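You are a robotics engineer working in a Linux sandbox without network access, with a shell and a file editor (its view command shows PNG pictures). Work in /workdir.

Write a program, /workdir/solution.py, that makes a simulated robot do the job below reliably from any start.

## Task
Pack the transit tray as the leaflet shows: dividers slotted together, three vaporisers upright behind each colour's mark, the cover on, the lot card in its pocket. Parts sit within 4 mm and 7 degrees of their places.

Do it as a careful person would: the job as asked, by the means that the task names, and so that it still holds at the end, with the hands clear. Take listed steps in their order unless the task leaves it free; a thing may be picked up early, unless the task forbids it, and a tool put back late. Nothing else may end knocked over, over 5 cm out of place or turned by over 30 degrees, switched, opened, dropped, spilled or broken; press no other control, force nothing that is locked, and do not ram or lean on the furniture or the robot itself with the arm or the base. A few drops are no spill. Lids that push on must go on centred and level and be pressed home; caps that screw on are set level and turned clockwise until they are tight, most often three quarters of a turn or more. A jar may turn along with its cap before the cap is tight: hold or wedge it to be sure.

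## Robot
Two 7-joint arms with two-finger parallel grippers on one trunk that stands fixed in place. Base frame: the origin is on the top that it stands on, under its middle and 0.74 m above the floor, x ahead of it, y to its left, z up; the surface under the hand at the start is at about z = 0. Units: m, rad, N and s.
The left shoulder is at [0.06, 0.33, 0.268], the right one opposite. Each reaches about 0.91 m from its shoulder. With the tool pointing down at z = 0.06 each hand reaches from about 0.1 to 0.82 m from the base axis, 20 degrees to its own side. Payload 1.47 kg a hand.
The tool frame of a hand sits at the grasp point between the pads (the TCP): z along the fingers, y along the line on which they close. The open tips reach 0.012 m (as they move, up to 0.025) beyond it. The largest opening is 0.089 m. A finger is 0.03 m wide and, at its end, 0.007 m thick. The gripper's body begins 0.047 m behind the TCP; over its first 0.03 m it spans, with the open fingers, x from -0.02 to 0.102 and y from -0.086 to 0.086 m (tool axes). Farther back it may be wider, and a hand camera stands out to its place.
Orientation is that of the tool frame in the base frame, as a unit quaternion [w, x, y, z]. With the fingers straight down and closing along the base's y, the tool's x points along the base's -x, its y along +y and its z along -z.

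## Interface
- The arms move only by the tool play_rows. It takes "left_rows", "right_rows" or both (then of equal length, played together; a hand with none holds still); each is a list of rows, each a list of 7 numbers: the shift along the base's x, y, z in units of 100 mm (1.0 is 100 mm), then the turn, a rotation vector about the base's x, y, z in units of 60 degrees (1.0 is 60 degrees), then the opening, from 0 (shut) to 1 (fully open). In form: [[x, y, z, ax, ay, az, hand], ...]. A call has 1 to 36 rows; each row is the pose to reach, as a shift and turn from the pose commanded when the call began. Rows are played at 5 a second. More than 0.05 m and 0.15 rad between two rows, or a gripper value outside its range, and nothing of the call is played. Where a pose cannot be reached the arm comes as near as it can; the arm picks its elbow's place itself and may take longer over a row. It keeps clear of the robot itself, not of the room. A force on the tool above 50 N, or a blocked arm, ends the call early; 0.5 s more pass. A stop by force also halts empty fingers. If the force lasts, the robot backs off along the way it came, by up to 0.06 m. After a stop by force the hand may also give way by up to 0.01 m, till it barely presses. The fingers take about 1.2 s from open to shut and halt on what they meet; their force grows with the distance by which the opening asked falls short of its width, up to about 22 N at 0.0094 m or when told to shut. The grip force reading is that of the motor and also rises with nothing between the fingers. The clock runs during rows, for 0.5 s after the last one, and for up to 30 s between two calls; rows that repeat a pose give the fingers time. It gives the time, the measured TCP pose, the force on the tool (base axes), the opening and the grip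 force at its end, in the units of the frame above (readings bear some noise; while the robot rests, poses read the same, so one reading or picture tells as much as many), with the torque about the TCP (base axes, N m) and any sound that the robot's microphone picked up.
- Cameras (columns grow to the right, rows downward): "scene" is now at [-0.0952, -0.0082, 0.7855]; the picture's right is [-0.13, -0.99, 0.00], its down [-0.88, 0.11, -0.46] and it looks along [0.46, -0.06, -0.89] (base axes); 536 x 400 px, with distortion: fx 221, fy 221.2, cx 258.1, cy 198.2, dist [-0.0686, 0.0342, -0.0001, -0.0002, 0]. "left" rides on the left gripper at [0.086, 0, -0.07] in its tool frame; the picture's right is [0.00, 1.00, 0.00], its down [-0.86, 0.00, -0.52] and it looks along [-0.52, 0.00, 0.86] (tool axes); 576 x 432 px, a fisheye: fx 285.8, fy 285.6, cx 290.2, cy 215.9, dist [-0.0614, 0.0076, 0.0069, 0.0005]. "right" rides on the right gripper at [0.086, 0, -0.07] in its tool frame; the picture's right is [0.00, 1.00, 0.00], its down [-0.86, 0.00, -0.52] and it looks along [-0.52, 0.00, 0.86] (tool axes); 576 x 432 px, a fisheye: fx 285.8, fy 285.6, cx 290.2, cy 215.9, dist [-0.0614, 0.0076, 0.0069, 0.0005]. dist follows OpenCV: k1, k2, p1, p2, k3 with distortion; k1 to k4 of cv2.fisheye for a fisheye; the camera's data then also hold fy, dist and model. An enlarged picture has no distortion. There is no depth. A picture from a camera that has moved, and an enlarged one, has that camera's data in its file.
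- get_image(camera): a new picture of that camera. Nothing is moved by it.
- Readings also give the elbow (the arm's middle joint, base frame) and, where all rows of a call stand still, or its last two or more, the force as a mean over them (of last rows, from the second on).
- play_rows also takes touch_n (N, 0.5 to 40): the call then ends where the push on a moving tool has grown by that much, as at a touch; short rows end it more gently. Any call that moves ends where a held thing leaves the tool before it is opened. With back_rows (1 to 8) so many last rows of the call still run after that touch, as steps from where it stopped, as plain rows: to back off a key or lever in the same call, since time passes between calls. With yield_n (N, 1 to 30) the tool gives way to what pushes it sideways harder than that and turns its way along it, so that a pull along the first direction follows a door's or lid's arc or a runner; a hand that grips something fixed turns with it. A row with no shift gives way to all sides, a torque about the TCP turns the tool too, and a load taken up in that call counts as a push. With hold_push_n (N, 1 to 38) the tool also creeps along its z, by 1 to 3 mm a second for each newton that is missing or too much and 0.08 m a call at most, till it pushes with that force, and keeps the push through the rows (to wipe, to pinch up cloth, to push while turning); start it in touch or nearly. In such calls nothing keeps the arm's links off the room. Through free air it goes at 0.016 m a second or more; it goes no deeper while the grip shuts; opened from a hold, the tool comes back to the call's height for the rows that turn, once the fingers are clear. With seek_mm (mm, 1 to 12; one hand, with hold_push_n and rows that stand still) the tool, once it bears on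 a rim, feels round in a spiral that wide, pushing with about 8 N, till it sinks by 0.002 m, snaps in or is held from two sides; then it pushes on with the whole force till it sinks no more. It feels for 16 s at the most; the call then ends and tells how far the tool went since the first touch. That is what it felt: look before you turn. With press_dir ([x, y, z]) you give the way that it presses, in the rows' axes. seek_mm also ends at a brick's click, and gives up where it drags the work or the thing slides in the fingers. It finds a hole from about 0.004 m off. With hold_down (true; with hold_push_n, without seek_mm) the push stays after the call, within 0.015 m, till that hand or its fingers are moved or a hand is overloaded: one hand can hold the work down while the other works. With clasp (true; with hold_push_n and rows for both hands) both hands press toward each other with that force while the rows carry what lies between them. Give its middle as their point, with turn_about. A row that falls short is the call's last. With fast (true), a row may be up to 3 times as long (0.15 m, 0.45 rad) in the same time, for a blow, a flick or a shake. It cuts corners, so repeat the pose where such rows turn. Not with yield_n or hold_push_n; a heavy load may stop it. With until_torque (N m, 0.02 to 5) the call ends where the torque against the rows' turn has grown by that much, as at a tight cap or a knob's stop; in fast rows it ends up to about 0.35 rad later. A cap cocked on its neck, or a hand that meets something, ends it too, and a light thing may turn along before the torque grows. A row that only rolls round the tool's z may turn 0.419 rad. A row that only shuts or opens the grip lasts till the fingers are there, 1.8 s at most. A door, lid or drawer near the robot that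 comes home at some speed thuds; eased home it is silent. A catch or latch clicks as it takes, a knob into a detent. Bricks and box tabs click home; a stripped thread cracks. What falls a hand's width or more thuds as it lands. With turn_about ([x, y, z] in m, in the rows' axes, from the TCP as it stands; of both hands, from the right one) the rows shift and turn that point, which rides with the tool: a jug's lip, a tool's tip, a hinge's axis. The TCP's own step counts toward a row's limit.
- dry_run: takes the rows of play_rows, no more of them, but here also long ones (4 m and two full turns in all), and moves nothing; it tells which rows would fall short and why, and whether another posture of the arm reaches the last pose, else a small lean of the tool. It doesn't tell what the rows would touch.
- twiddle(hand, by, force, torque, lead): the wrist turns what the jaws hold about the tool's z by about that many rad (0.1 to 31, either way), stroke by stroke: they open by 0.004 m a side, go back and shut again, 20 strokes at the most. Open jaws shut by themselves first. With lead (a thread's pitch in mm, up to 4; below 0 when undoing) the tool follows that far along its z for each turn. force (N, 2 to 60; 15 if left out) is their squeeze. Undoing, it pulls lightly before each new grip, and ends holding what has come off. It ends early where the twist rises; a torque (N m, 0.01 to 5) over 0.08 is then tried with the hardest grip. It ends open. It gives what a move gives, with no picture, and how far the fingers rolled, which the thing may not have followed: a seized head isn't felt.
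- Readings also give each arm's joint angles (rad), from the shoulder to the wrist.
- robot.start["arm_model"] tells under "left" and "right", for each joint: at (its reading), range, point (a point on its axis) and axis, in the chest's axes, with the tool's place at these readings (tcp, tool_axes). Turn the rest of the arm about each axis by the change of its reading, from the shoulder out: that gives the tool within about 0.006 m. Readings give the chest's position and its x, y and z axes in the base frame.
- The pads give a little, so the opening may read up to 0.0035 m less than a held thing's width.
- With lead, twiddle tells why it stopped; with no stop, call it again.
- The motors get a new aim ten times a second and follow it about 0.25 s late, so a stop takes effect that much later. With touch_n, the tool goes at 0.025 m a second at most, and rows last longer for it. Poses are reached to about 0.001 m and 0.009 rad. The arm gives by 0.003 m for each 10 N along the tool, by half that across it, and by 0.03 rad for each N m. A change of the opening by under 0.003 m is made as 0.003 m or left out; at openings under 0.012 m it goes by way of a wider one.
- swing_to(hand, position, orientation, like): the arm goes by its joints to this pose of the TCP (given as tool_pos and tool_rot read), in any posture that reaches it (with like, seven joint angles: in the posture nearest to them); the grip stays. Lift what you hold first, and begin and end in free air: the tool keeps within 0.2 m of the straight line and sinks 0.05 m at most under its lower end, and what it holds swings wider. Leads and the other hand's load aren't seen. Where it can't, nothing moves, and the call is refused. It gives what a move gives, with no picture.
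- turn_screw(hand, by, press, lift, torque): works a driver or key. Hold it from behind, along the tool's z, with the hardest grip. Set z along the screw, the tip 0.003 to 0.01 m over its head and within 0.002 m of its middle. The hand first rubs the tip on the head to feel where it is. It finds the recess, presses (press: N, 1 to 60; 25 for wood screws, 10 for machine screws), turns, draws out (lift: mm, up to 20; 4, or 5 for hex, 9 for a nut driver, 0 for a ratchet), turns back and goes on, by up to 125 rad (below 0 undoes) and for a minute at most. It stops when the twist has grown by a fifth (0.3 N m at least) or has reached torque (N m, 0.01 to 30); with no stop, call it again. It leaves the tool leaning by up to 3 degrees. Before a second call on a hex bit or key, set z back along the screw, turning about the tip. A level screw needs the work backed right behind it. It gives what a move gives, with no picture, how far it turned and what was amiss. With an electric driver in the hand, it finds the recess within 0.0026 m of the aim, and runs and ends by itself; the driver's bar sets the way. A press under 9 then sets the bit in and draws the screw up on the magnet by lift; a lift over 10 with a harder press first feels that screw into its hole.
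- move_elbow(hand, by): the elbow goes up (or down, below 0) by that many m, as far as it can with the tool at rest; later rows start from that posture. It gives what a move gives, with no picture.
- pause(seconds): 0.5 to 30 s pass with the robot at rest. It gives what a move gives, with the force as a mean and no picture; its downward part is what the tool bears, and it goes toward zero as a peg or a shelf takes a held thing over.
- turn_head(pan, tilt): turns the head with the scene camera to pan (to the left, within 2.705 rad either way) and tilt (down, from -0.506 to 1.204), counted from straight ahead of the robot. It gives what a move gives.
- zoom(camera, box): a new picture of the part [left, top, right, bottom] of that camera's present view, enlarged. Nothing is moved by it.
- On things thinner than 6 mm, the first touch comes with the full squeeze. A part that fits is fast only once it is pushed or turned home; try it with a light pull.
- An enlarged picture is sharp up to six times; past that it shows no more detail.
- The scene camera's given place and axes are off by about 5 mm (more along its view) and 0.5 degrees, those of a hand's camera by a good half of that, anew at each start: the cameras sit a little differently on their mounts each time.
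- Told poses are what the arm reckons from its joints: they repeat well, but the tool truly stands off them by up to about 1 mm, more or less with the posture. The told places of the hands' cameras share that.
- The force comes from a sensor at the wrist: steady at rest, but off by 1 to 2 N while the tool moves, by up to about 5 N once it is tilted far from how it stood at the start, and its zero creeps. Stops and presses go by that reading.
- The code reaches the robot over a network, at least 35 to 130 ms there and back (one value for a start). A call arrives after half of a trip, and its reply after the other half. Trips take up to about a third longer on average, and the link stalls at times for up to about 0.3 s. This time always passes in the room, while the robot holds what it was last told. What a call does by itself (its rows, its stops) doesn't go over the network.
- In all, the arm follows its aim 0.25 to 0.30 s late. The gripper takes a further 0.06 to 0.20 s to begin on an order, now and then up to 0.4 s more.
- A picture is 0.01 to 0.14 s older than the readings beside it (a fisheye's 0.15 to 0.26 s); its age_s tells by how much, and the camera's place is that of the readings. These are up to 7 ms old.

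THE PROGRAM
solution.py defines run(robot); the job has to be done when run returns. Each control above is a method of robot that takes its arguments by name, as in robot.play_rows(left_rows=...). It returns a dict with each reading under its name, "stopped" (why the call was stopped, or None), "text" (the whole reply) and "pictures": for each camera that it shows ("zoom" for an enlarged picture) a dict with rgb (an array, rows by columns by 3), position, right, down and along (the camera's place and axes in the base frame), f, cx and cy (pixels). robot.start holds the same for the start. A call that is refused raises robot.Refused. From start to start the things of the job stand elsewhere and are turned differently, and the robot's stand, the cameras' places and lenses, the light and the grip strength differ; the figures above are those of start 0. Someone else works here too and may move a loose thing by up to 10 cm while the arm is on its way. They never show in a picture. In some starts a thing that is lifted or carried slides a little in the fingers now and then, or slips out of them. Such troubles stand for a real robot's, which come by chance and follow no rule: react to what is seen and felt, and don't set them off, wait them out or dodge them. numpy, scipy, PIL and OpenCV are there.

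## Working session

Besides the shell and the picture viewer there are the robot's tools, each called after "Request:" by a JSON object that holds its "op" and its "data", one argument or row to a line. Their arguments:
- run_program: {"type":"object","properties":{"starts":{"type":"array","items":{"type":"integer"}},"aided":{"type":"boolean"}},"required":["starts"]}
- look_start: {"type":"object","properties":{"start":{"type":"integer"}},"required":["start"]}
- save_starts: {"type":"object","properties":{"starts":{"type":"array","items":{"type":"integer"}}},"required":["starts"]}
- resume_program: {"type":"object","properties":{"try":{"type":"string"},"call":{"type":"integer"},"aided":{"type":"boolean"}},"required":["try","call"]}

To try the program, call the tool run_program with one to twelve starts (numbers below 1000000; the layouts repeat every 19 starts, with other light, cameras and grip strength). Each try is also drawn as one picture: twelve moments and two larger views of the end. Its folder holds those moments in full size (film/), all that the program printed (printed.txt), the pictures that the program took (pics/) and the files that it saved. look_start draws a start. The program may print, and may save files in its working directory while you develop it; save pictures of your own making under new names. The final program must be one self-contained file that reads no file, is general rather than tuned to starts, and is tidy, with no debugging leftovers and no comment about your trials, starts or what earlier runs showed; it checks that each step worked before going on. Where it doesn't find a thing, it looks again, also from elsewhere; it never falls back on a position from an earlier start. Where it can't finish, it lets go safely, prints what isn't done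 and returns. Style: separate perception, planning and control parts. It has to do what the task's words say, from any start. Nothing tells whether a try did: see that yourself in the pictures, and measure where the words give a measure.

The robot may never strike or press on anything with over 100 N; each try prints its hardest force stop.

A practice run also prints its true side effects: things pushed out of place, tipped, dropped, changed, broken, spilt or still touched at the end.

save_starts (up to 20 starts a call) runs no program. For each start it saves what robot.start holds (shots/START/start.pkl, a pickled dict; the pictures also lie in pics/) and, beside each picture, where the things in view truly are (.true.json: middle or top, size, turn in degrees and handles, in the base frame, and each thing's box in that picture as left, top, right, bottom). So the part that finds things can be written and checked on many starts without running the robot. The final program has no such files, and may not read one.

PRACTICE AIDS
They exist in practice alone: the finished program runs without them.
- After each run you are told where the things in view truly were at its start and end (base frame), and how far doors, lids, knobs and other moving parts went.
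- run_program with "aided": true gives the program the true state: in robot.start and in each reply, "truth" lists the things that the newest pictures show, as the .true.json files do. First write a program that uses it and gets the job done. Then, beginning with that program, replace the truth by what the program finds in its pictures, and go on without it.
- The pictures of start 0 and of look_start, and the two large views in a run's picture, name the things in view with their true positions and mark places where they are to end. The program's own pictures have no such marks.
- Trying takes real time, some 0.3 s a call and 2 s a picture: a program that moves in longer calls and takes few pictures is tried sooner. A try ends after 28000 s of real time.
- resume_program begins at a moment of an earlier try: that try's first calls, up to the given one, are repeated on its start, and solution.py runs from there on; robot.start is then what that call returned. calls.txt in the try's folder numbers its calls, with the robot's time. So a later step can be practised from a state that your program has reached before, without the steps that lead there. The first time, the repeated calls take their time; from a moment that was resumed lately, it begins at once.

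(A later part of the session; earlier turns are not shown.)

Request:
{"op": "run_program", "data": {
  "starts": [19,20,21,22,23,25,28,32,33,36,26,30]
}}

```text
start 19: the program ran to its end; ended at 1428 s after 762 calls; force stops 0; side effects: none; picture: runs/010_start19/film.png
truly, at the start (base frame, m): transit tray middle [0.286, -0.068, 0.019], turned -86.0 degrees; long divider middle [0.379, -0.056, 0.027], turned -91.0 degrees; long divider middle [0.403, -0.057, 0.027], turned -91.0 degrees; short divider middle [0.427, -0.057, 0.027], turned -91.0 degrees; short divider middle [0.451, -0.057, 0.027], turned -91.0 degrees; short divider middle [0.475, -0.057, 0.027], turned -91.0 degrees; lot card middle [0.499, -0.058, 0.03], turned -91.0 degrees; pink vaporiser middle [0.5, 0.184, 0.055], turned -63.0 degrees; pink vaporiser middle [0.354, 0.175, 0.055], turned -67.0 degrees; pink vaporiser middle [0.12, 0.176, 0.055], turned -114.0 degrees; orange vaporiser middle [0.431, 0.159, 0.055], turned -120.0 degrees; orange vaporiser middle [0.13, 0.044, 0.055], turned -59.0 degrees; orange vaporiser middle [0.127, 0.111, 0.055], turned 14.0 degrees; white vaporiser middle [0.217, 0.146, 0.055], turned -90.0 degrees; white vaporiser middle [0.492, 0.028, 0.055], turned -108.0 degrees; white vaporiser middle [0.473, 0.094, 0.055], turned -88.0 degrees
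truly, at the end (base frame, m): transit tray middle [0.286, -0.07, 0.019], turned -87.0 degrees; long divider middle [0.3, -0.062, 0.027], turned -87.0 degrees; long divider middle [0.271, -0.064, 0.027], turned -87.0 degrees; short divider middle [0.286, -0.063, 0.027], turned 4.0 degrees; short divider middle [0.283, -0.02, 0.027], turned 3.0 degrees; short divider middle [0.288, -0.106, 0.027], turned 3.0 degrees; lot card middle [0.291, -0.166, 0.03], turned 3.0 degrees; pink vaporiser middle [0.311, 0.002, 0.059], turned -87.0 degrees; pink vaporiser middle [0.282, 0.002, 0.059], turned -87.0 degrees; pink vaporiser middle [0.254, -0.002, 0.059], turned -87.0 degrees; orange vaporiser middle [0.284, -0.04, 0.059], turned -87.0 degrees; orange vaporiser middle [0.257, -0.044, 0.059], turned -87.0 degrees; orange vaporiser middle [0.313, -0.04, 0.059], turned 93.0 degrees; white vaporiser middle [0.287, -0.085, 0.059], turned -87.0 degrees; white vaporiser middle [0.258, -0.086, 0.059], turned -87.0 degrees; white vaporiser middle [0.316, -0.083, 0.059], turned -87.0 degrees
long divider: the right arm was held up: stopped in row 5 (right hand): the held thing left the tool; the commanded pose is now the measured one
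long divider: it does not go in
pink vaporiser: the right arm was held up: stopped in row 5 (right hand): the held thing left the tool; the commanded pose is now the measured one

start 20: the program ran to its end; ended at 272 s after 169 calls; force stops 0; side effects: none; picture: runs/010_start20/film.png
truly, at the start (base frame, m): transit tray middle [0.227, -0.054, 0.019], turned -101.0 degrees; long divider middle [0.332, -0.07, 0.027], turned -90.0 degrees; long divider middle [0.356, -0.07, 0.027], turned -90.0 degrees; short divider middle [0.38, -0.07, 0.027], turned -90.0 degrees; short divider middle [0.404, -0.07, 0.027], turned -90.0 degrees; short divider middle [0.428, -0.07, 0.027], turned -90.0 degrees; lot card middle [0.452, -0.07, 0.03], turned -90.0 degrees; pink vaporiser middle [0.403, 0.273, 0.055], turned -90.0 degrees; pink vaporiser middle [0.309, 0.175, 0.055], turned -96.0 degrees; pink vaporiser middle [0.083, 0.121, 0.055], turned -129.0 degrees; orange vaporiser middle [0.433, 0.101, 0.055], turned -61.0 degrees; orange vaporiser middle [0.202, 0.099, 0.055], turned -71.0 degrees; orange vaporiser middle [0.14, 0.168, 0.055], turned -87.0 degrees; white vaporiser middle [0.232, 0.18, 0.055], turned -94.0 degrees; white vaporiser middle [0.392, 0.027, 0.055], turned -77.0 degrees; white vaporiser middle [0.303, 0.117, 0.055], turned -96.0 degrees
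truly, at the end (base frame, m): transit tray middle [0.227, -0.054, 0.019], turned -101.0 degrees; long divider middle [0.243, -0.05, 0.027], turned -101.0 degrees; long divider middle [0.368, -0.07, 0.035], turned -90.0 degrees; short divider middle [0.381, -0.07, 0.027], turned -90.0 degrees; short divider middle [0.404, -0.07, 0.027], turned -90.0 degrees; short divider middle [0.428, -0.07, 0.027], turned -90.0 degrees; lot card middle [0.452, -0.07, 0.03], turned -90.0 degrees; pink vaporiser middle [0.403, 0.273, 0.055], turned -90.0 degrees; pink vaporiser middle [0.309, 0.175, 0.055], turned -96.0 degrees; pink vaporiser middle [0.083, 0.121, 0.055], turned -129.0 degrees; orange vaporiser middle [0.433, 0.101, 0.055], turned -61.0 degrees; orange vaporiser middle [0.202, 0.099, 0.055], turned -71.0 degrees; orange vaporiser middle [0.14, 0.168, 0.055], turned -87.0 degrees; white vaporiser middle [0.232, 0.18, 0.055], turned -94.0 degrees; white vaporiser middle [0.392, 0.027, 0.055], turned -77.0 degrees; white vaporiser middle [0.303, 0.117, 0.055], turned -96.0 degrees
long divider: the left arm was held up: stopped in row 5 (left hand): the held thing left the tool; the commanded pose is now the measured one
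long divider: the left arm was held up: stopped in row 5 (left hand): the held thing left the tool; the commanded pose is now the measured one
long divider: the left arm can't get out of the way
long divider: it is not where it was
not done: long divider

start 21: the program ran to its end; ended at 896 s after 530 calls; force stops 0; side effects: none; picture: runs/010_start21/film.png
truly, at the start (base frame, m): transit tray middle [0.243, -0.058, 0.019], turned -78.0 degrees; long divider middle [0.37, -0.095, 0.027], turned -109.0 degrees; long divider middle [0.393, -0.102, 0.027], turned -109.0 degrees; short divider middle [0.416, -0.11, 0.027], turned -109.0 degrees; short divider middle [0.439, -0.118, 0.027], turned -109.0 degrees; short divider middle [0.461, -0.126, 0.027], turned -109.0 degrees; lot card middle [0.484, -0.133, 0.03], turned -109.0 degrees; pink vaporiser middle [0.502, 0.172, 0.055], turned -84.0 degrees; pink vaporiser middle [0.354, 0.162, 0.055], turned -52.0 degrees; pink vaporiser middle [0.192, 0.151, 0.055], turned 12.0 degrees; orange vaporiser middle [0.481, 0.11, 0.055], turned -71.0 degrees; orange vaporiser middle [0.13, 0.062, 0.055], turned -111.0 degrees; orange vaporiser middle [0.133, 0.169, 0.055], turned -101.0 degrees; white vaporiser middle [0.255, 0.17, 0.055], turned -100.0 degrees; white vaporiser middle [0.472, -0.008, 0.055], turned -53.0 degrees; white vaporiser middle [0.298, 0.168, 0.055], turned -87.0 degrees
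truly, at the end (base frame, m): transit tray middle [0.243, -0.058, 0.019], turned -78.0 degrees; long divider middle [0.256, -0.049, 0.027], turned -78.0 degrees; long divider middle [0.228, -0.054, 0.027], turned -78.0 degrees; short divider middle [0.242, -0.051, 0.027], turned -168.0 degrees; short divider middle [0.233, -0.01, 0.027], turned -168.0 degrees; short divider middle [0.25, -0.093, 0.027], turned -168.0 degrees; lot card middle [0.484, -0.133, 0.03], turned -109.0 degrees; pink vaporiser middle [0.2, 0.005, 0.059], turned -78.0 degrees; pink vaporiser middle [0.229, 0.011, 0.059], turned -78.0 degrees; pink vaporiser middle [0.256, 0.017, 0.059], turned -78.0 degrees; orange vaporiser middle [0.265, -0.025, 0.059], turned -77.0 degrees; orange vaporiser middle [0.238, -0.03, 0.059], turned -78.0 degrees; orange vaporiser middle [0.21, -0.037, 0.059], turned -78.0 degrees; white vaporiser middle [0.273, -0.066, 0.059], turned -78.0 degrees; white vaporiser middle [0.472, -0.008, 0.055], turned -53.0 degrees; white vaporiser middle [0.246, -0.072, 0.059], turned -78.0 degrees
long divider: the left arm was held up: stopped in row 5 (left hand): the held thing left the tool; the commanded pose is now the measured one
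pink vaporiser: the left arm was held up: stopped in row 6 (left hand): the held thing left the tool; the commanded pose is now the measured one
white vaporiser: it can't be found
white vaporiser: it can't be found
white vaporiser: it can't be found
white vaporiser: it can't be found
not done: white vaporiser

start 22: the program ran to its end; ended at 1249 s after 670 calls; force stops 0; side effects: none; picture: runs/010_start22/film.png
truly, at the start (base frame, m): transit tray middle [0.241, -0.108, 0.019], turned 60.0 degrees; long divider middle [0.377, -0.137, 0.027], turned -80.0 degrees; long divider middle [0.4, -0.133, 0.027], turned -80.0 degrees; short divider middle [0.424, -0.128, 0.027], turned -80.0 degrees; short divider middle [0.447, -0.124, 0.027], turned -80.0 degrees; short divider middle [0.471, -0.12, 0.027], turned -80.0 degrees; lot card middle [0.495, -0.115, 0.03], turned -80.0 degrees; pink vaporiser middle [0.448, 0.269, 0.055], turned -124.0 degrees; pink vaporiser middle [0.367, 0.169, 0.055], turned -72.0 degrees; pink vaporiser middle [0.186, 0.211, 0.055], turned -117.0 degrees; orange vaporiser middle [0.434, 0.184, 0.055], turned -96.0 degrees; orange vaporiser middle [0.188, 0.12, 0.055], turned -74.0 degrees; orange vaporiser middle [0.22, 0.045, 0.055], turned -74.0 degrees; white vaporiser middle [0.27, 0.161, 0.055], turned -111.0 degrees; white vaporiser middle [0.357, 0.101, 0.055], turned -83.0 degrees; white vaporiser middle [0.407, 0.053, 0.055], turned -99.0 degrees
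truly, at the end (base frame, m): transit tray middle [0.241, -0.108, 0.019], turned 60.0 degrees; long divider middle [0.225, -0.107, 0.027], turned -120.0 degrees; long divider middle [0.25, -0.122, 0.027], turned -120.0 degrees; short divider middle [0.238, -0.114, 0.027], turned -30.0 degrees; short divider middle [0.216, -0.151, 0.027], turned -31.0 degrees; short divider middle [0.259, -0.078, 0.027], turned -30.0 degrees; lot card middle [0.495, -0.115, 0.03], turned -80.0 degrees; pink vaporiser middle [0.181, -0.154, 0.059], turned -120.0 degrees; pink vaporiser middle [0.206, -0.169, 0.059], turned -120.0 degrees; pink vaporiser middle [0.23, -0.183, 0.059], turned -120.0 degrees; orange vaporiser middle [0.228, -0.132, 0.059], turned -120.0 degrees; orange vaporiser middle [0.203, -0.118, 0.059], turned -121.0 degrees; orange vaporiser middle [0.252, -0.147, 0.059], turned -121.0 degrees; white vaporiser middle [0.274, -0.111, 0.059], turned -120.0 degrees; white vaporiser middle [0.224, -0.081, 0.059], turned -120.0 degrees; white vaporiser middle [0.249, -0.097, 0.059], turned -120.0 degrees
cover: the tray was not seen clearly
cover: the tray was not seen clearly
cover: the tray was not seen clearly
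cover: the tray was not seen clearly
not done: cover

start 23: the program ran to its end; ended at 1468 s after 794 calls; force stops 0; side effects: none; picture: runs/010_start23/film.png
truly, at the start (base frame, m): transit tray middle [0.229, -0.043, 0.019], turned -93.0 degrees; long divider middle [0.327, -0.05, 0.027], turned -89.0 degrees; long divider middle [0.351, -0.049, 0.027], turned -89.0 degrees; short divider middle [0.375, -0.049, 0.027], turned -89.0 degrees; short divider middle [0.399, -0.049, 0.027], turned -89.0 degrees; short divider middle [0.423, -0.048, 0.027], turned -89.0 degrees; lot card middle [0.447, -0.048, 0.03], turned -89.0 degrees; pink vaporiser middle [0.388, 0.277, 0.055], turned 102.0 degrees; pink vaporiser middle [0.302, 0.22, 0.055], turned -90.0 degrees; pink vaporiser middle [0.118, 0.246, 0.055], turned -96.0 degrees; orange vaporiser middle [0.427, 0.09, 0.055], turned -121.0 degrees; orange vaporiser middle [0.095, 0.094, 0.055], turned -99.0 degrees; orange vaporiser middle [0.095, 0.15, 0.055], turned -96.0 degrees; white vaporiser middle [0.203, 0.226, 0.055], turned -95.0 degrees; white vaporiser middle [0.21, 0.125, 0.055], turned -85.0 degrees; white vaporiser middle [0.357, 0.115, 0.055], turned -60.0 degrees
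truly, at the end (base frame, m): transit tray middle [0.228, -0.034, 0.019], turned -93.0 degrees; long divider middle [0.242, -0.028, 0.027], turned -93.0 degrees; long divider middle [0.214, -0.026, 0.027], turned -93.0 degrees; short divider middle [0.228, -0.027, 0.027], turned 177.0 degrees; short divider middle [0.23, 0.016, 0.027], turned 178.0 degrees; short divider middle [0.226, -0.07, 0.027], turned 177.0 degrees; lot card middle [0.447, -0.048, 0.03], turned -89.0 degrees; pink vaporiser middle [0.259, 0.035, 0.059], turned 88.0 degrees; pink vaporiser middle [0.231, 0.036, 0.059], turned -92.0 degrees; pink vaporiser middle [0.202, 0.037, 0.059], turned -92.0 degrees; orange vaporiser middle [0.229, -0.006, 0.059], turned -93.0 degrees; orange vaporiser middle [0.201, -0.005, 0.059], turned -92.0 degrees; orange vaporiser middle [0.258, -0.007, 0.059], turned -93.0 degrees; white vaporiser middle [0.198, -0.046, 0.059], turned -92.0 degrees; white vaporiser middle [0.256, -0.05, 0.059], turned -92.0 degrees; white vaporiser middle [0.227, -0.05, 0.059], turned -92.0 degrees
short divider: it does not go in
cover: the tray was not seen clearly
cover: the tray was not seen clearly
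cover: the tray was not seen clearly
cover: the tray was not seen clearly
not done: cover

start 25: the program ran to its end; ended at 1134 s after 692 calls; force stops 0; side effects: none; picture: runs/010_start25/film.png
truly, at the start (base frame, m): transit tray middle [0.26, -0.264, 0.019], turned -92.0 degrees; long divider middle [0.356, -0.257, 0.027], turned -97.0 degrees; long divider middle [0.38, -0.26, 0.027], turned -97.0 degrees; short divider middle [0.404, -0.263, 0.027], turned -97.0 degrees; short divider middle [0.428, -0.266, 0.027], turned -97.0 degrees; short divider middle [0.452, -0.269, 0.027], turned -97.0 degrees; lot card middle [0.475, -0.272, 0.03], turned -97.0 degrees; pink vaporiser middle [0.491, 0.031, 0.055], turned -105.0 degrees; pink vaporiser middle [0.351, -0.048, 0.055], turned -92.0 degrees; pink vaporiser middle [0.158, -0.102, 0.055], turned -68.0 degrees; orange vaporiser middle [0.419, -0.016, 0.055], turned -122.0 degrees; orange vaporiser middle [0.167, -0.158, 0.055], turned -88.0 degrees; orange vaporiser middle [0.222, -0.031, 0.055], turned -86.0 degrees; white vaporiser middle [0.216, -0.12, 0.055], turned -94.0 degrees; white vaporiser middle [0.436, -0.171, 0.055], turned -80.0 degrees; white vaporiser middle [0.425, -0.082, 0.055], turned -75.0 degrees
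truly, at the end (base frame, m): transit tray middle [0.261, -0.263, 0.019], turned -92.0 degrees; long divider middle [0.275, -0.256, 0.027], turned -92.0 degrees; long divider middle [0.248, -0.208, 0.05], turned -91.0 degrees; short divider middle [0.403, -0.263, 0.027], turned -97.0 degrees; short divider middle [0.427, -0.266, 0.027], turned -97.0 degrees; short divider middle [0.451, -0.269, 0.027], turned -97.0 degrees; lot card middle [0.474, -0.272, 0.03], turned -97.0 degrees; pink vaporiser middle [0.491, 0.031, 0.055], turned -105.0 degrees; pink vaporiser middle [0.351, -0.048, 0.055], turned -92.0 degrees; pink vaporiser middle [0.158, -0.102, 0.055], turned -68.0 degrees; orange vaporiser middle [0.419, -0.016, 0.055], turned -122.0 degrees; orange vaporiser middle [0.167, -0.158, 0.055], turned -88.0 degrees; orange vaporiser middle [0.222, -0.031, 0.055], turned -86.0 degrees; white vaporiser middle [0.216, -0.12, 0.055], turned -94.0 degrees; white vaporiser middle [0.436, -0.171, 0.055], turned -80.0 degrees; white vaporiser middle [0.425, -0.082, 0.055], turned -75.0 degrees
long divider: it does not go in
long divider: it does not go in
short divider: it does not go in
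short divider: it does not go in
short divider: it does not go in
short divider: it does not go in
not done: short divider

start 28: the program ran to its end; ended at 1425 s after 737 calls; force stops 0; side effects: none; picture: runs/010_start28/film.png
truly, at the start (base frame, m): transit tray middle [0.224, -0.08, 0.019], turned -99.0 degrees; long divider middle [0.332, -0.07, 0.027], turned -90.0 degrees; long divider middle [0.356, -0.07, 0.027], turned -90.0 degrees; short divider middle [0.38, -0.07, 0.027], turned -90.0 degrees; short divider middle [0.404, -0.07, 0.027], turned -90.0 degrees; short divider middle [0.428, -0.07, 0.027], turned -90.0 degrees; lot card middle [0.452, -0.07, 0.03], turned -90.0 degrees; pink vaporiser middle [0.442, 0.252, 0.055], turned -78.0 degrees; pink vaporiser middle [0.303, 0.17, 0.055], turned -96.0 degrees; pink vaporiser middle [0.109, 0.118, 0.055], turned -82.0 degrees; orange vaporiser middle [0.454, 0.157, 0.055], turned -102.0 degrees; orange vaporiser middle [0.115, -0.017, 0.055], turned -76.0 degrees; orange vaporiser middle [0.166, 0.141, 0.055], turned -120.0 degrees; white vaporiser middle [0.254, 0.177, 0.055], turned -85.0 degrees; white vaporiser middle [0.299, 0.079, 0.055], turned -79.0 degrees; white vaporiser middle [0.373, 0.131, 0.055], turned -110.0 degrees
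truly, at the end (base frame, m): transit tray middle [0.223, -0.08, 0.019], turned -99.0 degrees; long divider middle [0.239, -0.076, 0.027], turned -99.0 degrees; long divider middle [0.211, -0.071, 0.027], turned -99.0 degrees; short divider middle [0.225, -0.073, 0.027], turned 171.0 degrees; short divider middle [0.231, -0.031, 0.027], turned 171.0 degrees; short divider middle [0.218, -0.115, 0.027], turned 171.0 degrees; lot card middle [0.451, -0.07, 0.03], turned -90.0 degrees; pink vaporiser middle [0.234, -0.01, 0.059], turned -99.0 degrees; pink vaporiser middle [0.206, -0.006, 0.059], turned -99.0 degrees; pink vaporiser middle [0.263, -0.014, 0.059], turned -99.0 degrees; orange vaporiser middle [0.228, -0.053, 0.059], turned -99.0 degrees; orange vaporiser middle [0.2, -0.047, 0.059], turned -99.0 degrees; orange vaporiser middle [0.257, -0.057, 0.059], turned -99.0 degrees; white vaporiser middle [0.249, -0.099, 0.059], turned -99.0 degrees; white vaporiser middle [0.22, -0.094, 0.059], turned -99.0 degrees; white vaporiser middle [0.193, -0.089, 0.059], turned -99.0 degrees
long divider: it does not go in
cover: the tray was not seen clearly
cover: the tray was not seen clearly
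cover: the tray was not seen clearly
cover: the tray was not seen clearly
not done: cover

start 32: the program ran to its end; ended at 290 s after 193 calls; force stops 0; side effects: none; picture: runs/010_start32/film.png
truly, at the start (base frame, m): transit tray middle [0.238, -0.25, 0.019], turned -87.0 degrees; long divider middle [0.372, -0.277, 0.027], turned -79.0 degrees; long divider middle [0.396, -0.272, 0.027], turned -79.0 degrees; short divider middle [0.419, -0.268, 0.027], turned -79.0 degrees; short divider middle [0.443, -0.263, 0.027], turned -79.0 degrees; short divider middle [0.467, -0.259, 0.027], turned -79.0 degrees; lot card middle [0.49, -0.254, 0.03], turned -79.0 degrees; pink vaporiser middle [0.512, 0.02, 0.055], turned -124.0 degrees; pink vaporiser middle [0.358, -0.025, 0.055], turned -80.0 degrees; pink vaporiser middle [0.253, 0.028, 0.055], turned -108.0 degrees; orange vaporiser middle [0.459, -0.027, 0.055], turned -104.0 degrees; orange vaporiser middle [0.227, -0.108, 0.055], turned -94.0 degrees; orange vaporiser middle [0.144, -0.049, 0.055], turned -107.0 degrees; white vaporiser middle [0.312, -0.019, 0.055], turned -91.0 degrees; white vaporiser middle [0.354, -0.143, 0.055], turned -59.0 degrees; white vaporiser middle [0.43, -0.141, 0.055], turned -80.0 degrees
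truly, at the end (base frame, m): transit tray middle [0.238, -0.25, 0.019], turned -87.0 degrees; long divider middle [0.372, -0.277, 0.027], turned -79.0 degrees; long divider middle [0.396, -0.272, 0.027], turned -79.0 degrees; short divider middle [0.419, -0.268, 0.027], turned -79.0 degrees; short divider middle [0.443, -0.263, 0.027], turned -79.0 degrees; short divider middle [0.467, -0.259, 0.027], turned -79.0 degrees; lot card middle [0.49, -0.254, 0.03], turned -79.0 degrees; pink vaporiser middle [0.512, 0.02, 0.055], turned -124.0 degrees; pink vaporiser middle [0.358, -0.025, 0.055], turned -80.0 degrees; pink vaporiser middle [0.253, 0.028, 0.055], turned -108.0 degrees; orange vaporiser middle [0.459, -0.027, 0.055], turned -104.0 degrees; orange vaporiser middle [0.227, -0.108, 0.055], turned -94.0 degrees; orange vaporiser middle [0.144, -0.049, 0.055], turned -107.0 degrees; white vaporiser middle [0.312, -0.019, 0.055], turned -91.0 degrees; white vaporiser middle [0.354, -0.143, 0.055], turned -59.0 degrees; white vaporiser middle [0.43, -0.141, 0.055], turned -80.0 degrees
tray: the tray can't be seen from enough sides
tray: the tray can't be seen from enough sides
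tray: the tray can't be seen from enough sides
tray: the tray can't be seen from enough sides

start 33: the program did not end by itself; ended at 36 s after 29 calls; force stops 0; side effects: none; picture: runs/010_start33/film.png
truly, at the start (base frame, m): transit tray middle [0.242, -0.287, 0.019], turned -66.0 degrees; long divider middle [0.372, -0.29, 0.027], turned -90.0 degrees; long divider middle [0.396, -0.29, 0.027], turned -90.0 degrees; short divider middle [0.42, -0.29, 0.027], turned -90.0 degrees; short divider middle [0.444, -0.29, 0.027], turned -90.0 degrees; short divider middle [0.468, -0.29, 0.027], turned -90.0 degrees; lot card middle [0.492, -0.29, 0.03], turned -90.0 degrees; pink vaporiser middle [0.506, 0.008, 0.055], turned -111.0 degrees; pink vaporiser middle [0.378, -0.042, 0.055], turned -78.0 degrees; pink vaporiser middle [0.192, -0.046, 0.055], turned -130.0 degrees; orange vaporiser middle [0.471, -0.109, 0.055], turned -67.0 degrees; orange vaporiser middle [0.197, -0.116, 0.055], turned -116.0 degrees; orange vaporiser middle [0.253, -0.086, 0.055], turned -119.0 degrees; white vaporiser middle [0.308, -0.046, 0.055], turned -74.0 degrees; white vaporiser middle [0.451, -0.191, 0.055], turned -111.0 degrees; white vaporiser middle [0.409, -0.1, 0.055], turned -84.0 degrees
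truly, at the end (base frame, m): transit tray middle [0.242, -0.287, 0.019], turned -66.0 degrees; long divider middle [0.372, -0.29, 0.027], turned -90.0 degrees; long divider middle [0.396, -0.29, 0.027], turned -90.0 degrees; short divider middle [0.42, -0.29, 0.027], turned -90.0 degrees; short divider middle [0.444, -0.29, 0.027], turned -90.0 degrees; short divider middle [0.468, -0.29, 0.027], turned -90.0 degrees; lot card middle [0.492, -0.29, 0.03], turned -90.0 degrees; pink vaporiser middle [0.506, 0.008, 0.055], turned -111.0 degrees; pink vaporiser middle [0.378, -0.042, 0.055], turned -78.0 degrees; pink vaporiser middle [0.192, -0.046, 0.055], turned -130.0 degrees; orange vaporiser middle [0.471, -0.109, 0.055], turned -67.0 degrees; orange vaporiser middle [0.197, -0.116, 0.055], turned -116.0 degrees; orange vaporiser middle [0.253, -0.086, 0.055], turned -119.0 degrees; white vaporiser middle [0.308, -0.046, 0.055], turned -74.0 degrees; white vaporiser middle [0.451, -0.191, 0.055], turned -111.0 degrees; white vaporiser middle [0.409, -0.1, 0.055], turned -84.0 degrees

start 36: the program ran to its end; ended at 387 s after 243 calls; force stops 0; side effects: none; picture: runs/010_start36/film.png
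truly, at the start (base frame, m): transit tray middle [0.279, -0.306, 0.019], turned -98.0 degrees; long divider middle [0.382, -0.27, 0.027], turned -90.0 degrees; long divider middle [0.406, -0.27, 0.027], turned -90.0 degrees; short divider middle [0.43, -0.27, 0.027], turned -90.0 degrees; short divider middle [0.454, -0.27, 0.027], turned -90.0 degrees; short divider middle [0.478, -0.27, 0.027], turned -90.0 degrees; lot card middle [0.502, -0.27, 0.03], turned -90.0 degrees; pink vaporiser middle [0.497, -0.059, 0.055], turned -106.0 degrees; pink vaporiser middle [0.353, -0.047, 0.055], turned -77.0 degrees; pink vaporiser middle [0.124, 0.045, 0.055], turned -100.0 degrees; orange vaporiser middle [0.411, -0.025, 0.055], turned -119.0 degrees; orange vaporiser middle [0.104, -0.232, 0.055], turned -73.0 degrees; orange vaporiser middle [0.241, -0.071, 0.055], turned 175.0 degrees; white vaporiser middle [0.246, -0.151, 0.055], turned -52.0 degrees; white vaporiser middle [0.463, -0.171, 0.055], turned -87.0 degrees; white vaporiser middle [0.351, -0.11, 0.055], turned -105.0 degrees
truly, at the end (base frame, m): transit tray middle [0.279, -0.305, 0.019], turned -98.0 degrees; long divider middle [0.294, -0.3, 0.027], turned -98.0 degrees; long divider middle [0.266, -0.295, 0.027], turned -98.0 degrees; short divider middle [0.376, -0.279, 0.022], turned -71.0 degrees; short divider middle [0.453, -0.27, 0.027], turned -90.0 degrees; short divider middle [0.477, -0.27, 0.027], turned -90.0 degrees; lot card middle [0.501, -0.27, 0.03], turned -90.0 degrees; pink vaporiser middle [0.497, -0.059, 0.055], turned -106.0 degrees; pink vaporiser middle [0.353, -0.047, 0.055], turned -77.0 degrees; pink vaporiser middle [0.124, 0.045, 0.055], turned -100.0 degrees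; orange vaporiser middle [0.411, -0.025, 0.055], turned -119.0 degrees; orange vaporiser middle [0.104, -0.232, 0.055], turned -73.0 degrees; orange vaporiser middle [0.241, -0.071, 0.055], turned 175.0 degrees; white vaporiser middle [0.246, -0.151, 0.055], turned -52.0 degrees; white vaporiser middle [0.463, -0.171, 0.055], turned -87.0 degrees; white vaporiser middle [0.351, -0.11, 0.055], turned -105.0 degrees
short divider: the right arm was held up: None
short divider: the right arm was held up: stopped in row 13 (right hand): the held thing left the tool; the commanded pose is now the measured one
short divider: it is not where it was
short divider: it is not where it was
not done: short divider

start 26: the program ran to its end; ended at 380 s after 201 calls; force stops 0; side effects: none; picture: runs/010_start26/film.png
truly, at the start (base frame, m): transit tray middle [0.265, -0.048, 0.019], turned -86.0 degrees; long divider middle [0.375, -0.042, 0.027], turned -84.0 degrees; long divider middle [0.399, -0.04, 0.027], turned -84.0 degrees; short divider middle [0.423, -0.037, 0.027], turned -84.0 degrees; short divider middle [0.447, -0.035, 0.027], turned -84.0 degrees; short divider middle [0.471, -0.032, 0.027], turned -84.0 degrees; lot card middle [0.495, -0.03, 0.03], turned -84.0 degrees; pink vaporiser middle [0.477, 0.19, 0.055], turned -62.0 degrees; pink vaporiser middle [0.368, 0.167, 0.055], turned -70.0 degrees; pink vaporiser middle [0.175, 0.149, 0.055], turned -107.0 degrees; orange vaporiser middle [0.481, 0.066, 0.055], turned -115.0 degrees; orange vaporiser middle [0.248, 0.106, 0.055], turned -117.0 degrees; orange vaporiser middle [0.121, 0.145, 0.055], turned -107.0 degrees; white vaporiser middle [0.246, 0.188, 0.055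], turned -77.0 degrees; white vaporiser middle [0.357, 0.107, 0.055], turned -95.0 degrees; white vaporiser middle [0.412, 0.095, 0.055], turned -55.0 degrees
truly, at the end (base frame, m): transit tray middle [0.265, -0.048, 0.019], turned -86.0 degrees; long divider middle [0.279, -0.04, 0.027], turned -86.0 degrees; long divider middle [0.274, -0.041, 0.05], turned -86.0 degrees; short divider middle [0.423, -0.037, 0.027], turned -84.0 degrees; short divider middle [0.447, -0.035, 0.027], turned -84.0 degrees; short divider middle [0.471, -0.032, 0.027], turned -84.0 degrees; lot card middle [0.495, -0.03, 0.03], turned -84.0 degrees; pink vaporiser middle [0.477, 0.19, 0.055], turned -62.0 degrees; pink vaporiser middle [0.368, 0.167, 0.055], turned -70.0 degrees; pink vaporiser middle [0.175, 0.149, 0.055], turned -107.0 degrees; orange vaporiser middle [0.481, 0.066, 0.055], turned -115.0 degrees; orange vaporiser middle [0.248, 0.106, 0.055], turned -117.0 degrees; orange vaporiser middle [0.121, 0.145, 0.055], turned -107.0 degrees; white vaporiser middle [0.246, 0.188, 0.055], turned -77.0 degrees; white vaporiser middle [0.357, 0.107, 0.055], turned -95.0 degrees; white vaporiser middle [0.412, 0.095, 0.055], turned -55.0 degrees
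long divider: the left arm was held up: stopped in row 7 (left hand): the held thing left the tool; the commanded pose is now the measured one
long divider: it is not where it was
long divider: it is not where it was
long divider: it is not where it was
not done: long divider

start 30: the program did not end by itself; ended at 36 s after 28 calls; force stops 0; side effects: none; picture: runs/010_start30/film.png
truly, at the start (base frame, m): transit tray middle [0.282, -0.105, 0.019], turned -97.0 degrees; long divider middle [0.382, -0.07, 0.027], turned -90.0 degrees; long divider middle [0.406, -0.07, 0.027], turned -90.0 degrees; short divider middle [0.43, -0.07, 0.027], turned -90.0 degrees; short divider middle [0.454, -0.07, 0.027], turned -90.0 degrees; short divider middle [0.478, -0.07, 0.027], turned -90.0 degrees; lot card middle [0.502, -0.07, 0.03], turned -90.0 degrees; pink vaporiser middle [0.463, 0.257, 0.055], turned -125.0 degrees; pink vaporiser middle [0.365, 0.175, 0.055], turned -98.0 degrees; pink vaporiser middle [0.193, 0.261, 0.055], turned -111.0 degrees; orange vaporiser middle [0.476, 0.166, 0.055], turned -72.0 degrees; orange vaporiser middle [0.172, 0.027, 0.055], turned -55.0 degrees; orange vaporiser middle [0.239, 0.158, 0.055], turned -90.0 degrees; white vaporiser middle [0.197, 0.126, 0.055], turned -82.0 degrees; white vaporiser middle [0.375, 0.079, 0.055], turned -71.0 degrees; white vaporiser middle [0.314, 0.178, 0.055], turned -68.0 degrees
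truly, at the end (base frame, m): transit tray middle [0.282, -0.105, 0.019], turned -97.0 degrees; long divider middle [0.382, -0.07, 0.027], turned -90.0 degrees; long divider middle [0.406, -0.07, 0.027], turned -90.0 degrees; short divider middle [0.43, -0.07, 0.027], turned -90.0 degrees; short divider middle [0.454, -0.07, 0.027], turned -90.0 degrees; short divider middle [0.478, -0.07, 0.027], turned -90.0 degrees; lot card middle [0.502, -0.07, 0.03], turned -90.0 degrees; pink vaporiser middle [0.463, 0.257, 0.055], turned -125.0 degrees; pink vaporiser middle [0.365, 0.175, 0.055], turned -98.0 degrees; pink vaporiser middle [0.193, 0.261, 0.055], turned -111.0 degrees; orange vaporiser middle [0.476, 0.166, 0.055], turned -72.0 degrees; orange vaporiser middle [0.172, 0.027, 0.055], turned -55.0 degrees; orange vaporiser middle [0.239, 0.158, 0.055], turned -90.0 degrees; white vaporiser middle [0.197, 0.126, 0.055], turned -82.0 degrees; white vaporiser middle [0.375, 0.079, 0.055], turned -71.0 degrees; white vaporiser middle [0.314, 0.178, 0.055], turned -68.0 degrees
```

```bash
cd /workdir; cat runs/010_start33/printed.txt | tail -3; tail -2 runs/010_start33/calls.txt | cut -c1-200; dmesg 2>/dev/null | tail -3; for s in 19 20 21 26 36; do echo "--- $s"; grep -n -B2 -A3 "left the tool\|SOUND" runs/010_start$s/log.txt | grep -v "SETBACK" | cut -c1-190; done; grep "real" runs/010*/log.txt
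```

```text
28 36.2 s pause
29 36.3 s get_image
--- 19
6-[  63   98.5] examine  long divider [378.6 -56.4 -90.4] moved [-1.5 -3.5  1.6] q 0.87
7-[  66  108.3] gripped 2.4 16.9 [ 0.1  0.3 -0.3]
8:[  67  109.8] STOP play_rows stopped in row 5 (right hand): the held thing left the tool; the commanded pose is now the measured one
10-[  95  152.8] survey 8 tray [285.4 -61.4 -86.3] l(380,-55) l(404,-56) s(428,-57) s(452,-58) s(476,-59) l(500,-60) c(280,-282) p(355,174) p(500,184) p(124,176) o(432,159) o(130,112) o(132,
11-[ 100  178.2] route right cost 0.5 w 2.6 grasp [380.  -55.4 -92. ] tilt 0 
12-[ 103  182.8] examine  long divider [379.1 -57.  -90.4] moved [-0.9 -1.6  1.6] q 0.88
--
77-[ 337  644.8] examine pink vaporiser [354.6 174.3 -66.7] moved [-0.8  0.5  5.5] q 0.90
78-[ 340  651.3] gripped 10.8 19.8 [-0.4  0.3  0.1]
79:[ 341  653.1] STOP play_rows stopped in row 5 (right hand): the held thing left the tool; the commanded pose is now the measured one
81-[ 369  692.7] survey 8 tray [284.9 -62.5 -86.5] l(500,-55) c(280,-282) p(354,172) p(500,184) p(124,175) o(432,158) o(132,44) o(129,112) w(473,94) w(492,29) w(221,144) t(388,78) t(178,253)
82-[ 374  717.0] route right cost 0.5 w 10.6 grasp [353.8 172.1 107.8] tilt 0 
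83-[ 377  720.5] examine pink vaporiser [352.3 173.  -66.5] moved [-1.5  0.9  5.7] q 0.90
--- 20
14-[  87  134.3] examine  long divider [355.8 -70.6 -89.8] moved [-3.2 -1.9  2.2] q 0.92
15-[  90  142.3] gripped 2.3 24.9 [0.5 0.3 0.3]
16:[  91  143.7] STOP play_rows stopped in row 5 (left hand): the held thing left the tool; the commanded pose is now the measured one
18-[ 120  181.2] survey 8 tray [ 228.5  -47.5 -100.9] l(357,-66) s(381,-67) s(405,-68) s(429,-68) l(453,-69) c(242,-312) p(310,175) p(402,272) p(84,122) o(140,168) o(433,102) o(202,99) w(303
19-[ 124  198.1] route left cost 0.0 w 2.6 grasp [357.  -65.8 -92. ] tilt 0 
20-[ 127  202.2] examine  long divider [355.4 -70.3 -89.8] moved [-1.6 -4.5  2.2] q 0.90
21-[ 130  210.4] gripped 2.3 25.4 [-0.4  0.   0. ]
22:[ 131  211.9] STOP play_rows stopped in row 5 (left hand): the held thing left the tool; the commanded pose is now the measured one
24-[ 132  213.9] REFUSED swing_to it found no way there; nothing moved
26-[ 160  248.0] survey 8 tray [ 228.5  -47.5 -100.9] l(357,-69) s(381,-68) s(405,-68) s(429,-67) l(453,-66) c(242,-312) p(310,175) p(402,272) p(84,122) o(140,168) o(433,102) o(202,99) w(303
--- 21
14-[  87  139.8] examine  long divider [ 393.3 -102.3 -108.6] moved [ 5.1  1.6 -0.6] q 0.95
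15-[  90  148.3] gripped 2.3 24.8 [-0.4  0.   0.4]
16:[  91  149.9] STOP play_rows stopped in row 5 (left hand): the held thing left the tool; the commanded pose is now the measured one
18-[ 120  188.9] survey 8 tray [241.7 -51.5 -77.7] l(390,-100) s(413,-109) s(435,-118) s(457,-126) l(480,-135) c(360,-298) p(355,164) p(500,172) p(193,151) o(480,110) o(130,61) o(133,169) w(
19-[ 124  207.6] route left cost 0.1 w 2.6 grasp [ 390.5  -99.5 -112. ] tilt 0 
20-[ 127  210.9] examine  long divider [ 393.7 -100.8 -108.9] moved [ 3.2 -1.3  3.1] q 0.95
--
69-[ 281  487.4] examine pink vaporiser [501.8 172.5 -83.7] moved [1.4 0.9 0.5] q 0.98
70-[ 284  493.5] gripped 10.8 27.7 [-0.3  0.   0.2]
71:[ 285  495.2] STOP play_rows stopped in row 6 (left hand): the held thing left the tool; the commanded pose is now the measured one
73-[ 314  532.4] survey 8 tray [242.2 -51.  -77.7] l(480,-132) c(360,-298) p(500,172) o(480,110) o(134,169) o(130,61) w(298,169) w(255,171) t(249,102) t(412,80) t(237,267)
74-[ 318  550.0] route left cost 0.3 w 10.6 grasp [500.4 172.1 -84.2] tilt 0 
75-[ 321  553.1] examine pink vaporiser [501.7 173.2 -83.4] moved [1.3 1.1 0.9] q 0.97
--- 26
14-[  87  151.4] examine  long divider [398.6 -40.  -84.1] moved [ 1.9 -1.3 -0.1] q 0.84
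15-[  90  162.3] gripped 2.3 24.6 [ 0.1  0.1 -0.1]
16:[  92  166.5] STOP play_rows stopped in row 7 (left hand): the held thing left the tool; the commanded pose is now the measured one
18-[ 121  214.5] survey 8 tray [263.6 -41.2 -86.5] l(400,-43) s(424,-40) s(448,-38) s(471,-35) l(495,-32) c(272,-255) p(367,168) p(477,189) p(174,150) o(481,65) o(247,106) o(121,145) w(357,1
19-[ 125  233.8] route left cost 0.0 w 2.6 grasp [399.8 -42.5 -84. ] tilt 0 
20-[ 128  237.6] examine  long divider [396.2 -33.  -84.6] moved [-3.6  9.6 -0.6] q 0.17
--- 36
40-[ 167  263.8] lowered False 29.9 [ 0.7 -0.2 -0.5] 2.3 dither 0 0
42:[ 170  269.4] STOP play_rows stopped in row 13 (right hand): the held thing left the tool; the commanded pose is now the measured one
44-[ 198  304.9] survey 8 tray [ 278.7 -298.3  -97.9] s(393,-260) s(378,-278) s(362,-297) l(347,-315) c(338,-538) p(500,-59) p(355,-45) p(125,48) o(412,-24) o(242,-70) o(105,-230) w(465,-171
45-[ 203  323.9] route right cost 0.9 w 2.6 grasp [ 393.1 -259.9  -40. ] tilt 0 
46-[ 206  327.3] examine  short divider [ 394.5 -256.9  133.9] moved [ 1.4  3.  -6.1] q 0.29
runs/010_start19/log.txt:[ 762 1428.2] end; real 2463 s
runs/010_start20/log.txt:[ 168  272.0] end; real 643 s
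runs/010_start21/log.txt:[ 530  895.4] end; real 1579 s
runs/010_start22/log.txt:[ 670 1249.4] end; real 2139 s
runs/010_start23/log.txt:[ 794 1467.5] end; real 2514 s
runs/010_start25/log.txt:[ 692 1133.9] end; real 2206 s
runs/010_start26/log.txt:[ 201  379.9] end; real 820 s
runs/010_start28/log.txt:[ 737 1424.8] end; real 2462 s
runs/010_start32/log.txt:[ 173  290.4] end; real 654 s
runs/010_start36/log.txt:[ 243  386.8] end; real 886 s
```

```bash
cd /workdir && grep -c . runs/010_start19/calls.txt; sed -n 64,68p runs/010_start19/calls.txt | cut -c1-200; sed -n 1,60p runs/010_start19/log.txt | cut -c1-150; echo; sed -n 1,46p runs/010_start36/log.txt | cut -c1-200 | tail -22
```

```text
762
64 100.3 s play_rows
65 105.9 s play_rows
66 108.3 s play_rows
67 109.8 s play_rows
68 112.2 s play_rows
[  30   35.5] survey 8 tray [285. -60. -88.] l(380,-53) l(404,-54) s(428,-55) s(452,-55) s(476,-56) l(500,-57) c(280,-280) p(355,174) p(500,185) p(124
[  55   82.2] calibrate right 4 mount [ 0.9 -1.9 -0.1 -0.1  0.3  0.1] tray [285.4 -61.4 -86.3] q 0.69
[  55   82.2] marks ['pink', 'orange', 'white', 'teal'] 1.0
[  55   82.2] ===== long divider
[  60   94.0] route right cost 0.0 w 2.6 grasp [380.  -52.9 -92. ] tilt 0 
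[  63   98.5] examine  long divider [378.6 -56.4 -90.4] moved [-1.5 -3.5  1.6] q 0.87
[  66  108.3] gripped 2.4 16.9 [ 0.1  0.3 -0.3]
[  67  109.8] STOP play_rows stopped in row 5 (right hand): the held thing left the tool; the commanded pose is now the measured one
[  67  109.8] SETBACK the right arm was held up: stopped in row 5 (right hand): the held thing left the tool; the commanded pose is now the measured o
[  95  152.8] survey 8 tray [285.4 -61.4 -86.3] l(380,-55) l(404,-56) s(428,-57) s(452,-58) s(476,-59) l(500,-60) c(280,-282) p(355,174) p(500,184) p(
[ 100  178.2] route right cost 0.5 w 2.6 grasp [380.  -55.4 -92. ] tilt 0 
[ 103  182.8] examine  long divider [379.1 -57.  -90.4] moved [-0.9 -1.6  1.6] q 0.88
[ 106  191.8] gripped 2.4 16.6 [-0.5  0.2  0. ]
[ 110  197.4] sight hold [-0.  -0.   0.2  0.  -0.   0. ] q 0.73 tray [ 0.3 -0.1 -0. ] q 0.64
[ 114  206.1] sight hold [ 0.1 -0.   0.1  0.  -0.   0. ] q 0.84 tray [-0.4 -0.4 -0. ] q 0.73
[ 116  211.3] lowered True 19.9 [ 0.8 -2.4  0.7] 2.4 dither 0 0
[ 120  215.0] sight hold [ 0.8 -0.1  0.1  0.   0.   0. ] q 0.82 tray [-0.4  0.2  0.1] q 0.76
[ 122  221.1] lowered True 16.6 [-0.1 -0.9  1.1] 2.4 dither 0 0
[ 126  224.9] sight hold [-0.1 -0.  -0.1  0.   0.   0. ] q 0.84 tray [-0.1  0.1  0. ] q 0.72
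[ 128  230.9] lowered True 16.8 [-0.5  2.7  0.6] 2.4 dither 0.6 0.4
[ 132  234.6] sight hold [ 0.   0.  -0.1 -0.   0.  -0. ] q 0.87 tray [ 0.8 -0.1 -0.1] q 0.71
[ 134  239.8] lowered True 16.7 [-0.1 -0.9  1.3] 2.4 dither -0.6 -0.4
[ 138  244.4] sight hold [-0.1 -0.  -0.1  0.   0.   0. ] q 0.82 tray [ 0.1  0.  -0. ] q 0.75
[ 140  249.8] lowered True 16.2 [-0.2 -0.9  0.7] 2.4 dither 1.1 -0.4
[ 144  253.4] sight hold [ 0.1 -0.   0.   0.   0.   0. ] q 0.81 tray [ 0.  -0.1 -0. ] q 0.67
[ 146  259.2] lowered True 16.6 [ 0.3 -0.3  0.5] 2.4 dither -1.1 0.4
[ 150  262.8] sight hold [-0.  0.  0. -0.  0. -0.] q 0.86 tray [-0.   0.2  0. ] q 0.71
[ 152  268.0] lowered True 16.7 [0.3 1.8 0.9] 2.4 dither 0 0.9
[ 156  272.3] sight hold [ 0.1  0.   0.  -0.   0.  -0. ] q 0.87 tray [ 1.4  0.  -0.2] q 0.75
[ 158  277.4] lowered True 16.0 [ 0.5 -0.7  0.8] 2.4 dither 0 -0.9
[ 159  278.6] SETBACK it does not go in
[ 192  335.5] survey 8 tray [285.4 -63.1 -86.5] l(380,-53) l(404,-54) s(428,-55) s(452,-55) s(476,-56) l(500,-57) c(280,-282) p(355,174) p(500,183) p(
[ 197  361.5] route right cost 0.5 w 2.6 grasp [380.  -52.9 -92. ] tilt 0 
[ 200  365.4] examine  long divider [379.  -50.4 -90.3] moved [-1.1  2.6  1.7] q 0.87
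[ 203  375.1] gripped 2.4 16.7 [ 0.  -0.2  0.3]
[ 207  379.9] sight hold [-0.  -0.   0.8  0.  -0.2  0. ] q 0.92 tray [-0.1  0.  -0. ] q 0.66
[ 211  387.3] sight hold [ 0. -0.  0.  0.  0.  0.] q 0.88 tray [-0.2 -0.1 -0.1] q 0.68
[ 213  394.1] lowered True 1.4 [ 0.2 -0.5  0.9] 2.4 dither 0 0
[ 217  399.5] confirm [-0.8  0.3  0.1] q 0.72
[ 217  399.5] ===== long divider
[ 222  408.8] route right cost 0.0 w 2.6 grasp [404.  -53.7  88. ] tilt 0 
[ 225  411.5] examine  long divider [402.8 -56.5 -90.3] moved [-1.2 -2.7  1.7] q 0.81
[ 228  421.2] gripped 2.4 17.0 [-0.3 -0.4  0.2]
[ 232  426.4] sight hold [-0.1  0.   1.1 -0.   0.2  0. ] q 0.97 tray [-0.2  0.2  0.1] q 0.76
[ 236  433.7] sight hold [-0.  0.  0. -0.  0.  0.] q 0.98 tray [ 0.2  0.  -0. ] q 0.78
[ 238  440.3] lowered True 1.4 [-0.2 -0.8  1.2] 2.4 dither 0 0
[ 242  445.6] confirm [1.  0.1 0.3] q 0.72
[ 242  445.6] ===== short divider
[ 247  454.9] route right cost 0.1 w 2.6 grasp [428.  -54.6 -92. ] tilt 0 
[ 250  457.6] examine  short divider [426.5 -56.8 -90.3] moved [-1.5 -2.2  1.7] q 0.97
[ 253  467.0] gripped 2.4 16.5 [0.  0.3 0.1]
[ 257  475.0] sight hold [-0.3 -0.1 -0.   0.   0.   0.1] q 0.99 tray [-0.  -0.1  0.1] q 0.82
[ 261  481.9] sight hold [0.1 0.  0.  0.  0.1 0. ] q 1.00 tray [-0.  -0.1 -0. ] q 0.80
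[ 263  490.3] lowered False -0.4 [-0.2  0.   0.6] 2.4 dither 0 0
[ 268  503.9] pressed True -0.1 [0.2 0.1 1.1]
[ 271  507.0] confirm [ 0.4 -0.3  0.2] q 0.85
[ 271  507.0] ===== short divider
[ 276  514.8] route right cost 0.1 w 2.6 grasp [452.  -55.4  88. ] tilt 0 
[ 279  518.3] examine  short divider [450.7 -57.5 -90.3] moved [-1.3 -2.1  1.7] q 0.95
[ 282  527.5] gripped 2.4 16.9 [-0.3  0.   0.1]

[ 120  186.4] route right cost 0.6 w 2.6 grasp [ 406.5 -268.7  -92. ] tilt 0 
[ 123  188.7] examine  long divider [ 405.2 -270.4  -90.2] moved [-1.4 -1.7  1.8] q 0.92
[ 126  198.1] gripped 2.3 25.2 [0.2 0.  0.1]
[ 130  203.1] sight hold [-0.  -0.4  0.2  0.  -0.  -0. ] q 0.95 tray [-0.1 -0.1 -0. ] q 0.79
[ 134  209.7] sight hold [-0.  -0.   0.2 -0.  -0.   0. ] q 0.96 tray [ 0.   0.1 -0.1] q 0.88
[ 136  215.9] lowered True 0.8 [-0.1  0.   0.6] 2.3 dither 0 0
[ 140  219.6] confirm [-0.1  0.  -0.2] q 0.86
[ 140  219.6] ===== short divider
[ 145  225.2] route right cost 0.5 w 2.6 grasp [ 430.5 -269.6  -92. ] tilt 0 
[ 148  227.4] examine  short divider [ 428.7 -270.2  -90.2] moved [-1.8 -0.6  1.8] q 0.99
[ 151  235.5] gripped 2.3 24.4 [ 0.9 -0.6  0.4]
[ 155  242.4] sight hold [  0.7  -0.5 -11.1  -0.   10.1   0.1] q 0.88 tray [-0.1  0.   0.1] q 0.84
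[ 159  248.8] sight hold [ 0.1  0.1  0.   0.  -0.  -0. ] q 0.87 tray [ 0.4 -0.  -0. ] q 0.84
[ 161  256.7] lowered True 5.3 [ 0.8 -0.2  0.9] 2.3 dither 0 0
[ 165  260.1] sight hold [ 2.3 -0.   4.9  0.   3.9  0. ] q 0.84 tray [ 0.1 -0.1  0.1] q 0.83
[ 167  263.8] lowered False 29.9 [ 0.7 -0.2 -0.5] 2.3 dither 0 0
[ 168  265.1] SETBACK the right arm was held up: None
[ 170  269.4] STOP play_rows stopped in row 13 (right hand): the held thing left the tool; the commanded pose is now the measured one
[ 170  269.4] SETBACK the right arm was held up: stopped in row 13 (right hand): the held thing left the tool; the commanded pose is now the measured one
[ 198  304.9] survey 8 tray [ 278.7 -298.3  -97.9] s(393,-260) s(378,-278) s(362,-297) l(347,-315) c(338,-538) p(500,-59) p(355,-45) p(125,48) o(412,-24) o(242,-70) o(105,-230) w(465,-171) w(352,-109)
[ 203  323.9] route right cost 0.9 w 2.6 grasp [ 393.1 -259.9  -40. ] tilt 0 
[ 206  327.3] examine  short divider [ 394.5 -256.9  133.9] moved [ 1.4  3.  -6.1] q 0.29
```

```bash
cd /workdir && python3 - <<'EOF'
import cv2,mont
o=[]
for s in (20,26,25,36):
    im=cv2.imread(f'runs/010_start{s}/film.png');o.append(im[600:1000,40:600])
cv2.imwrite('v/a.png',__import__('numpy').vstack([__import__('numpy').hstack(o[:2]),__import__('numpy').hstack(o[2:])]))
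EOF
ls runs/010_start20/film
```

```text
00_0s.png
01_17s.png
02_34s.png
03_61s.png
04_79s.png
05_99s.png
06_117s.png
07_141s.png
08_166s.png
09_196s.png
10_233s.png
11_272s.png
```

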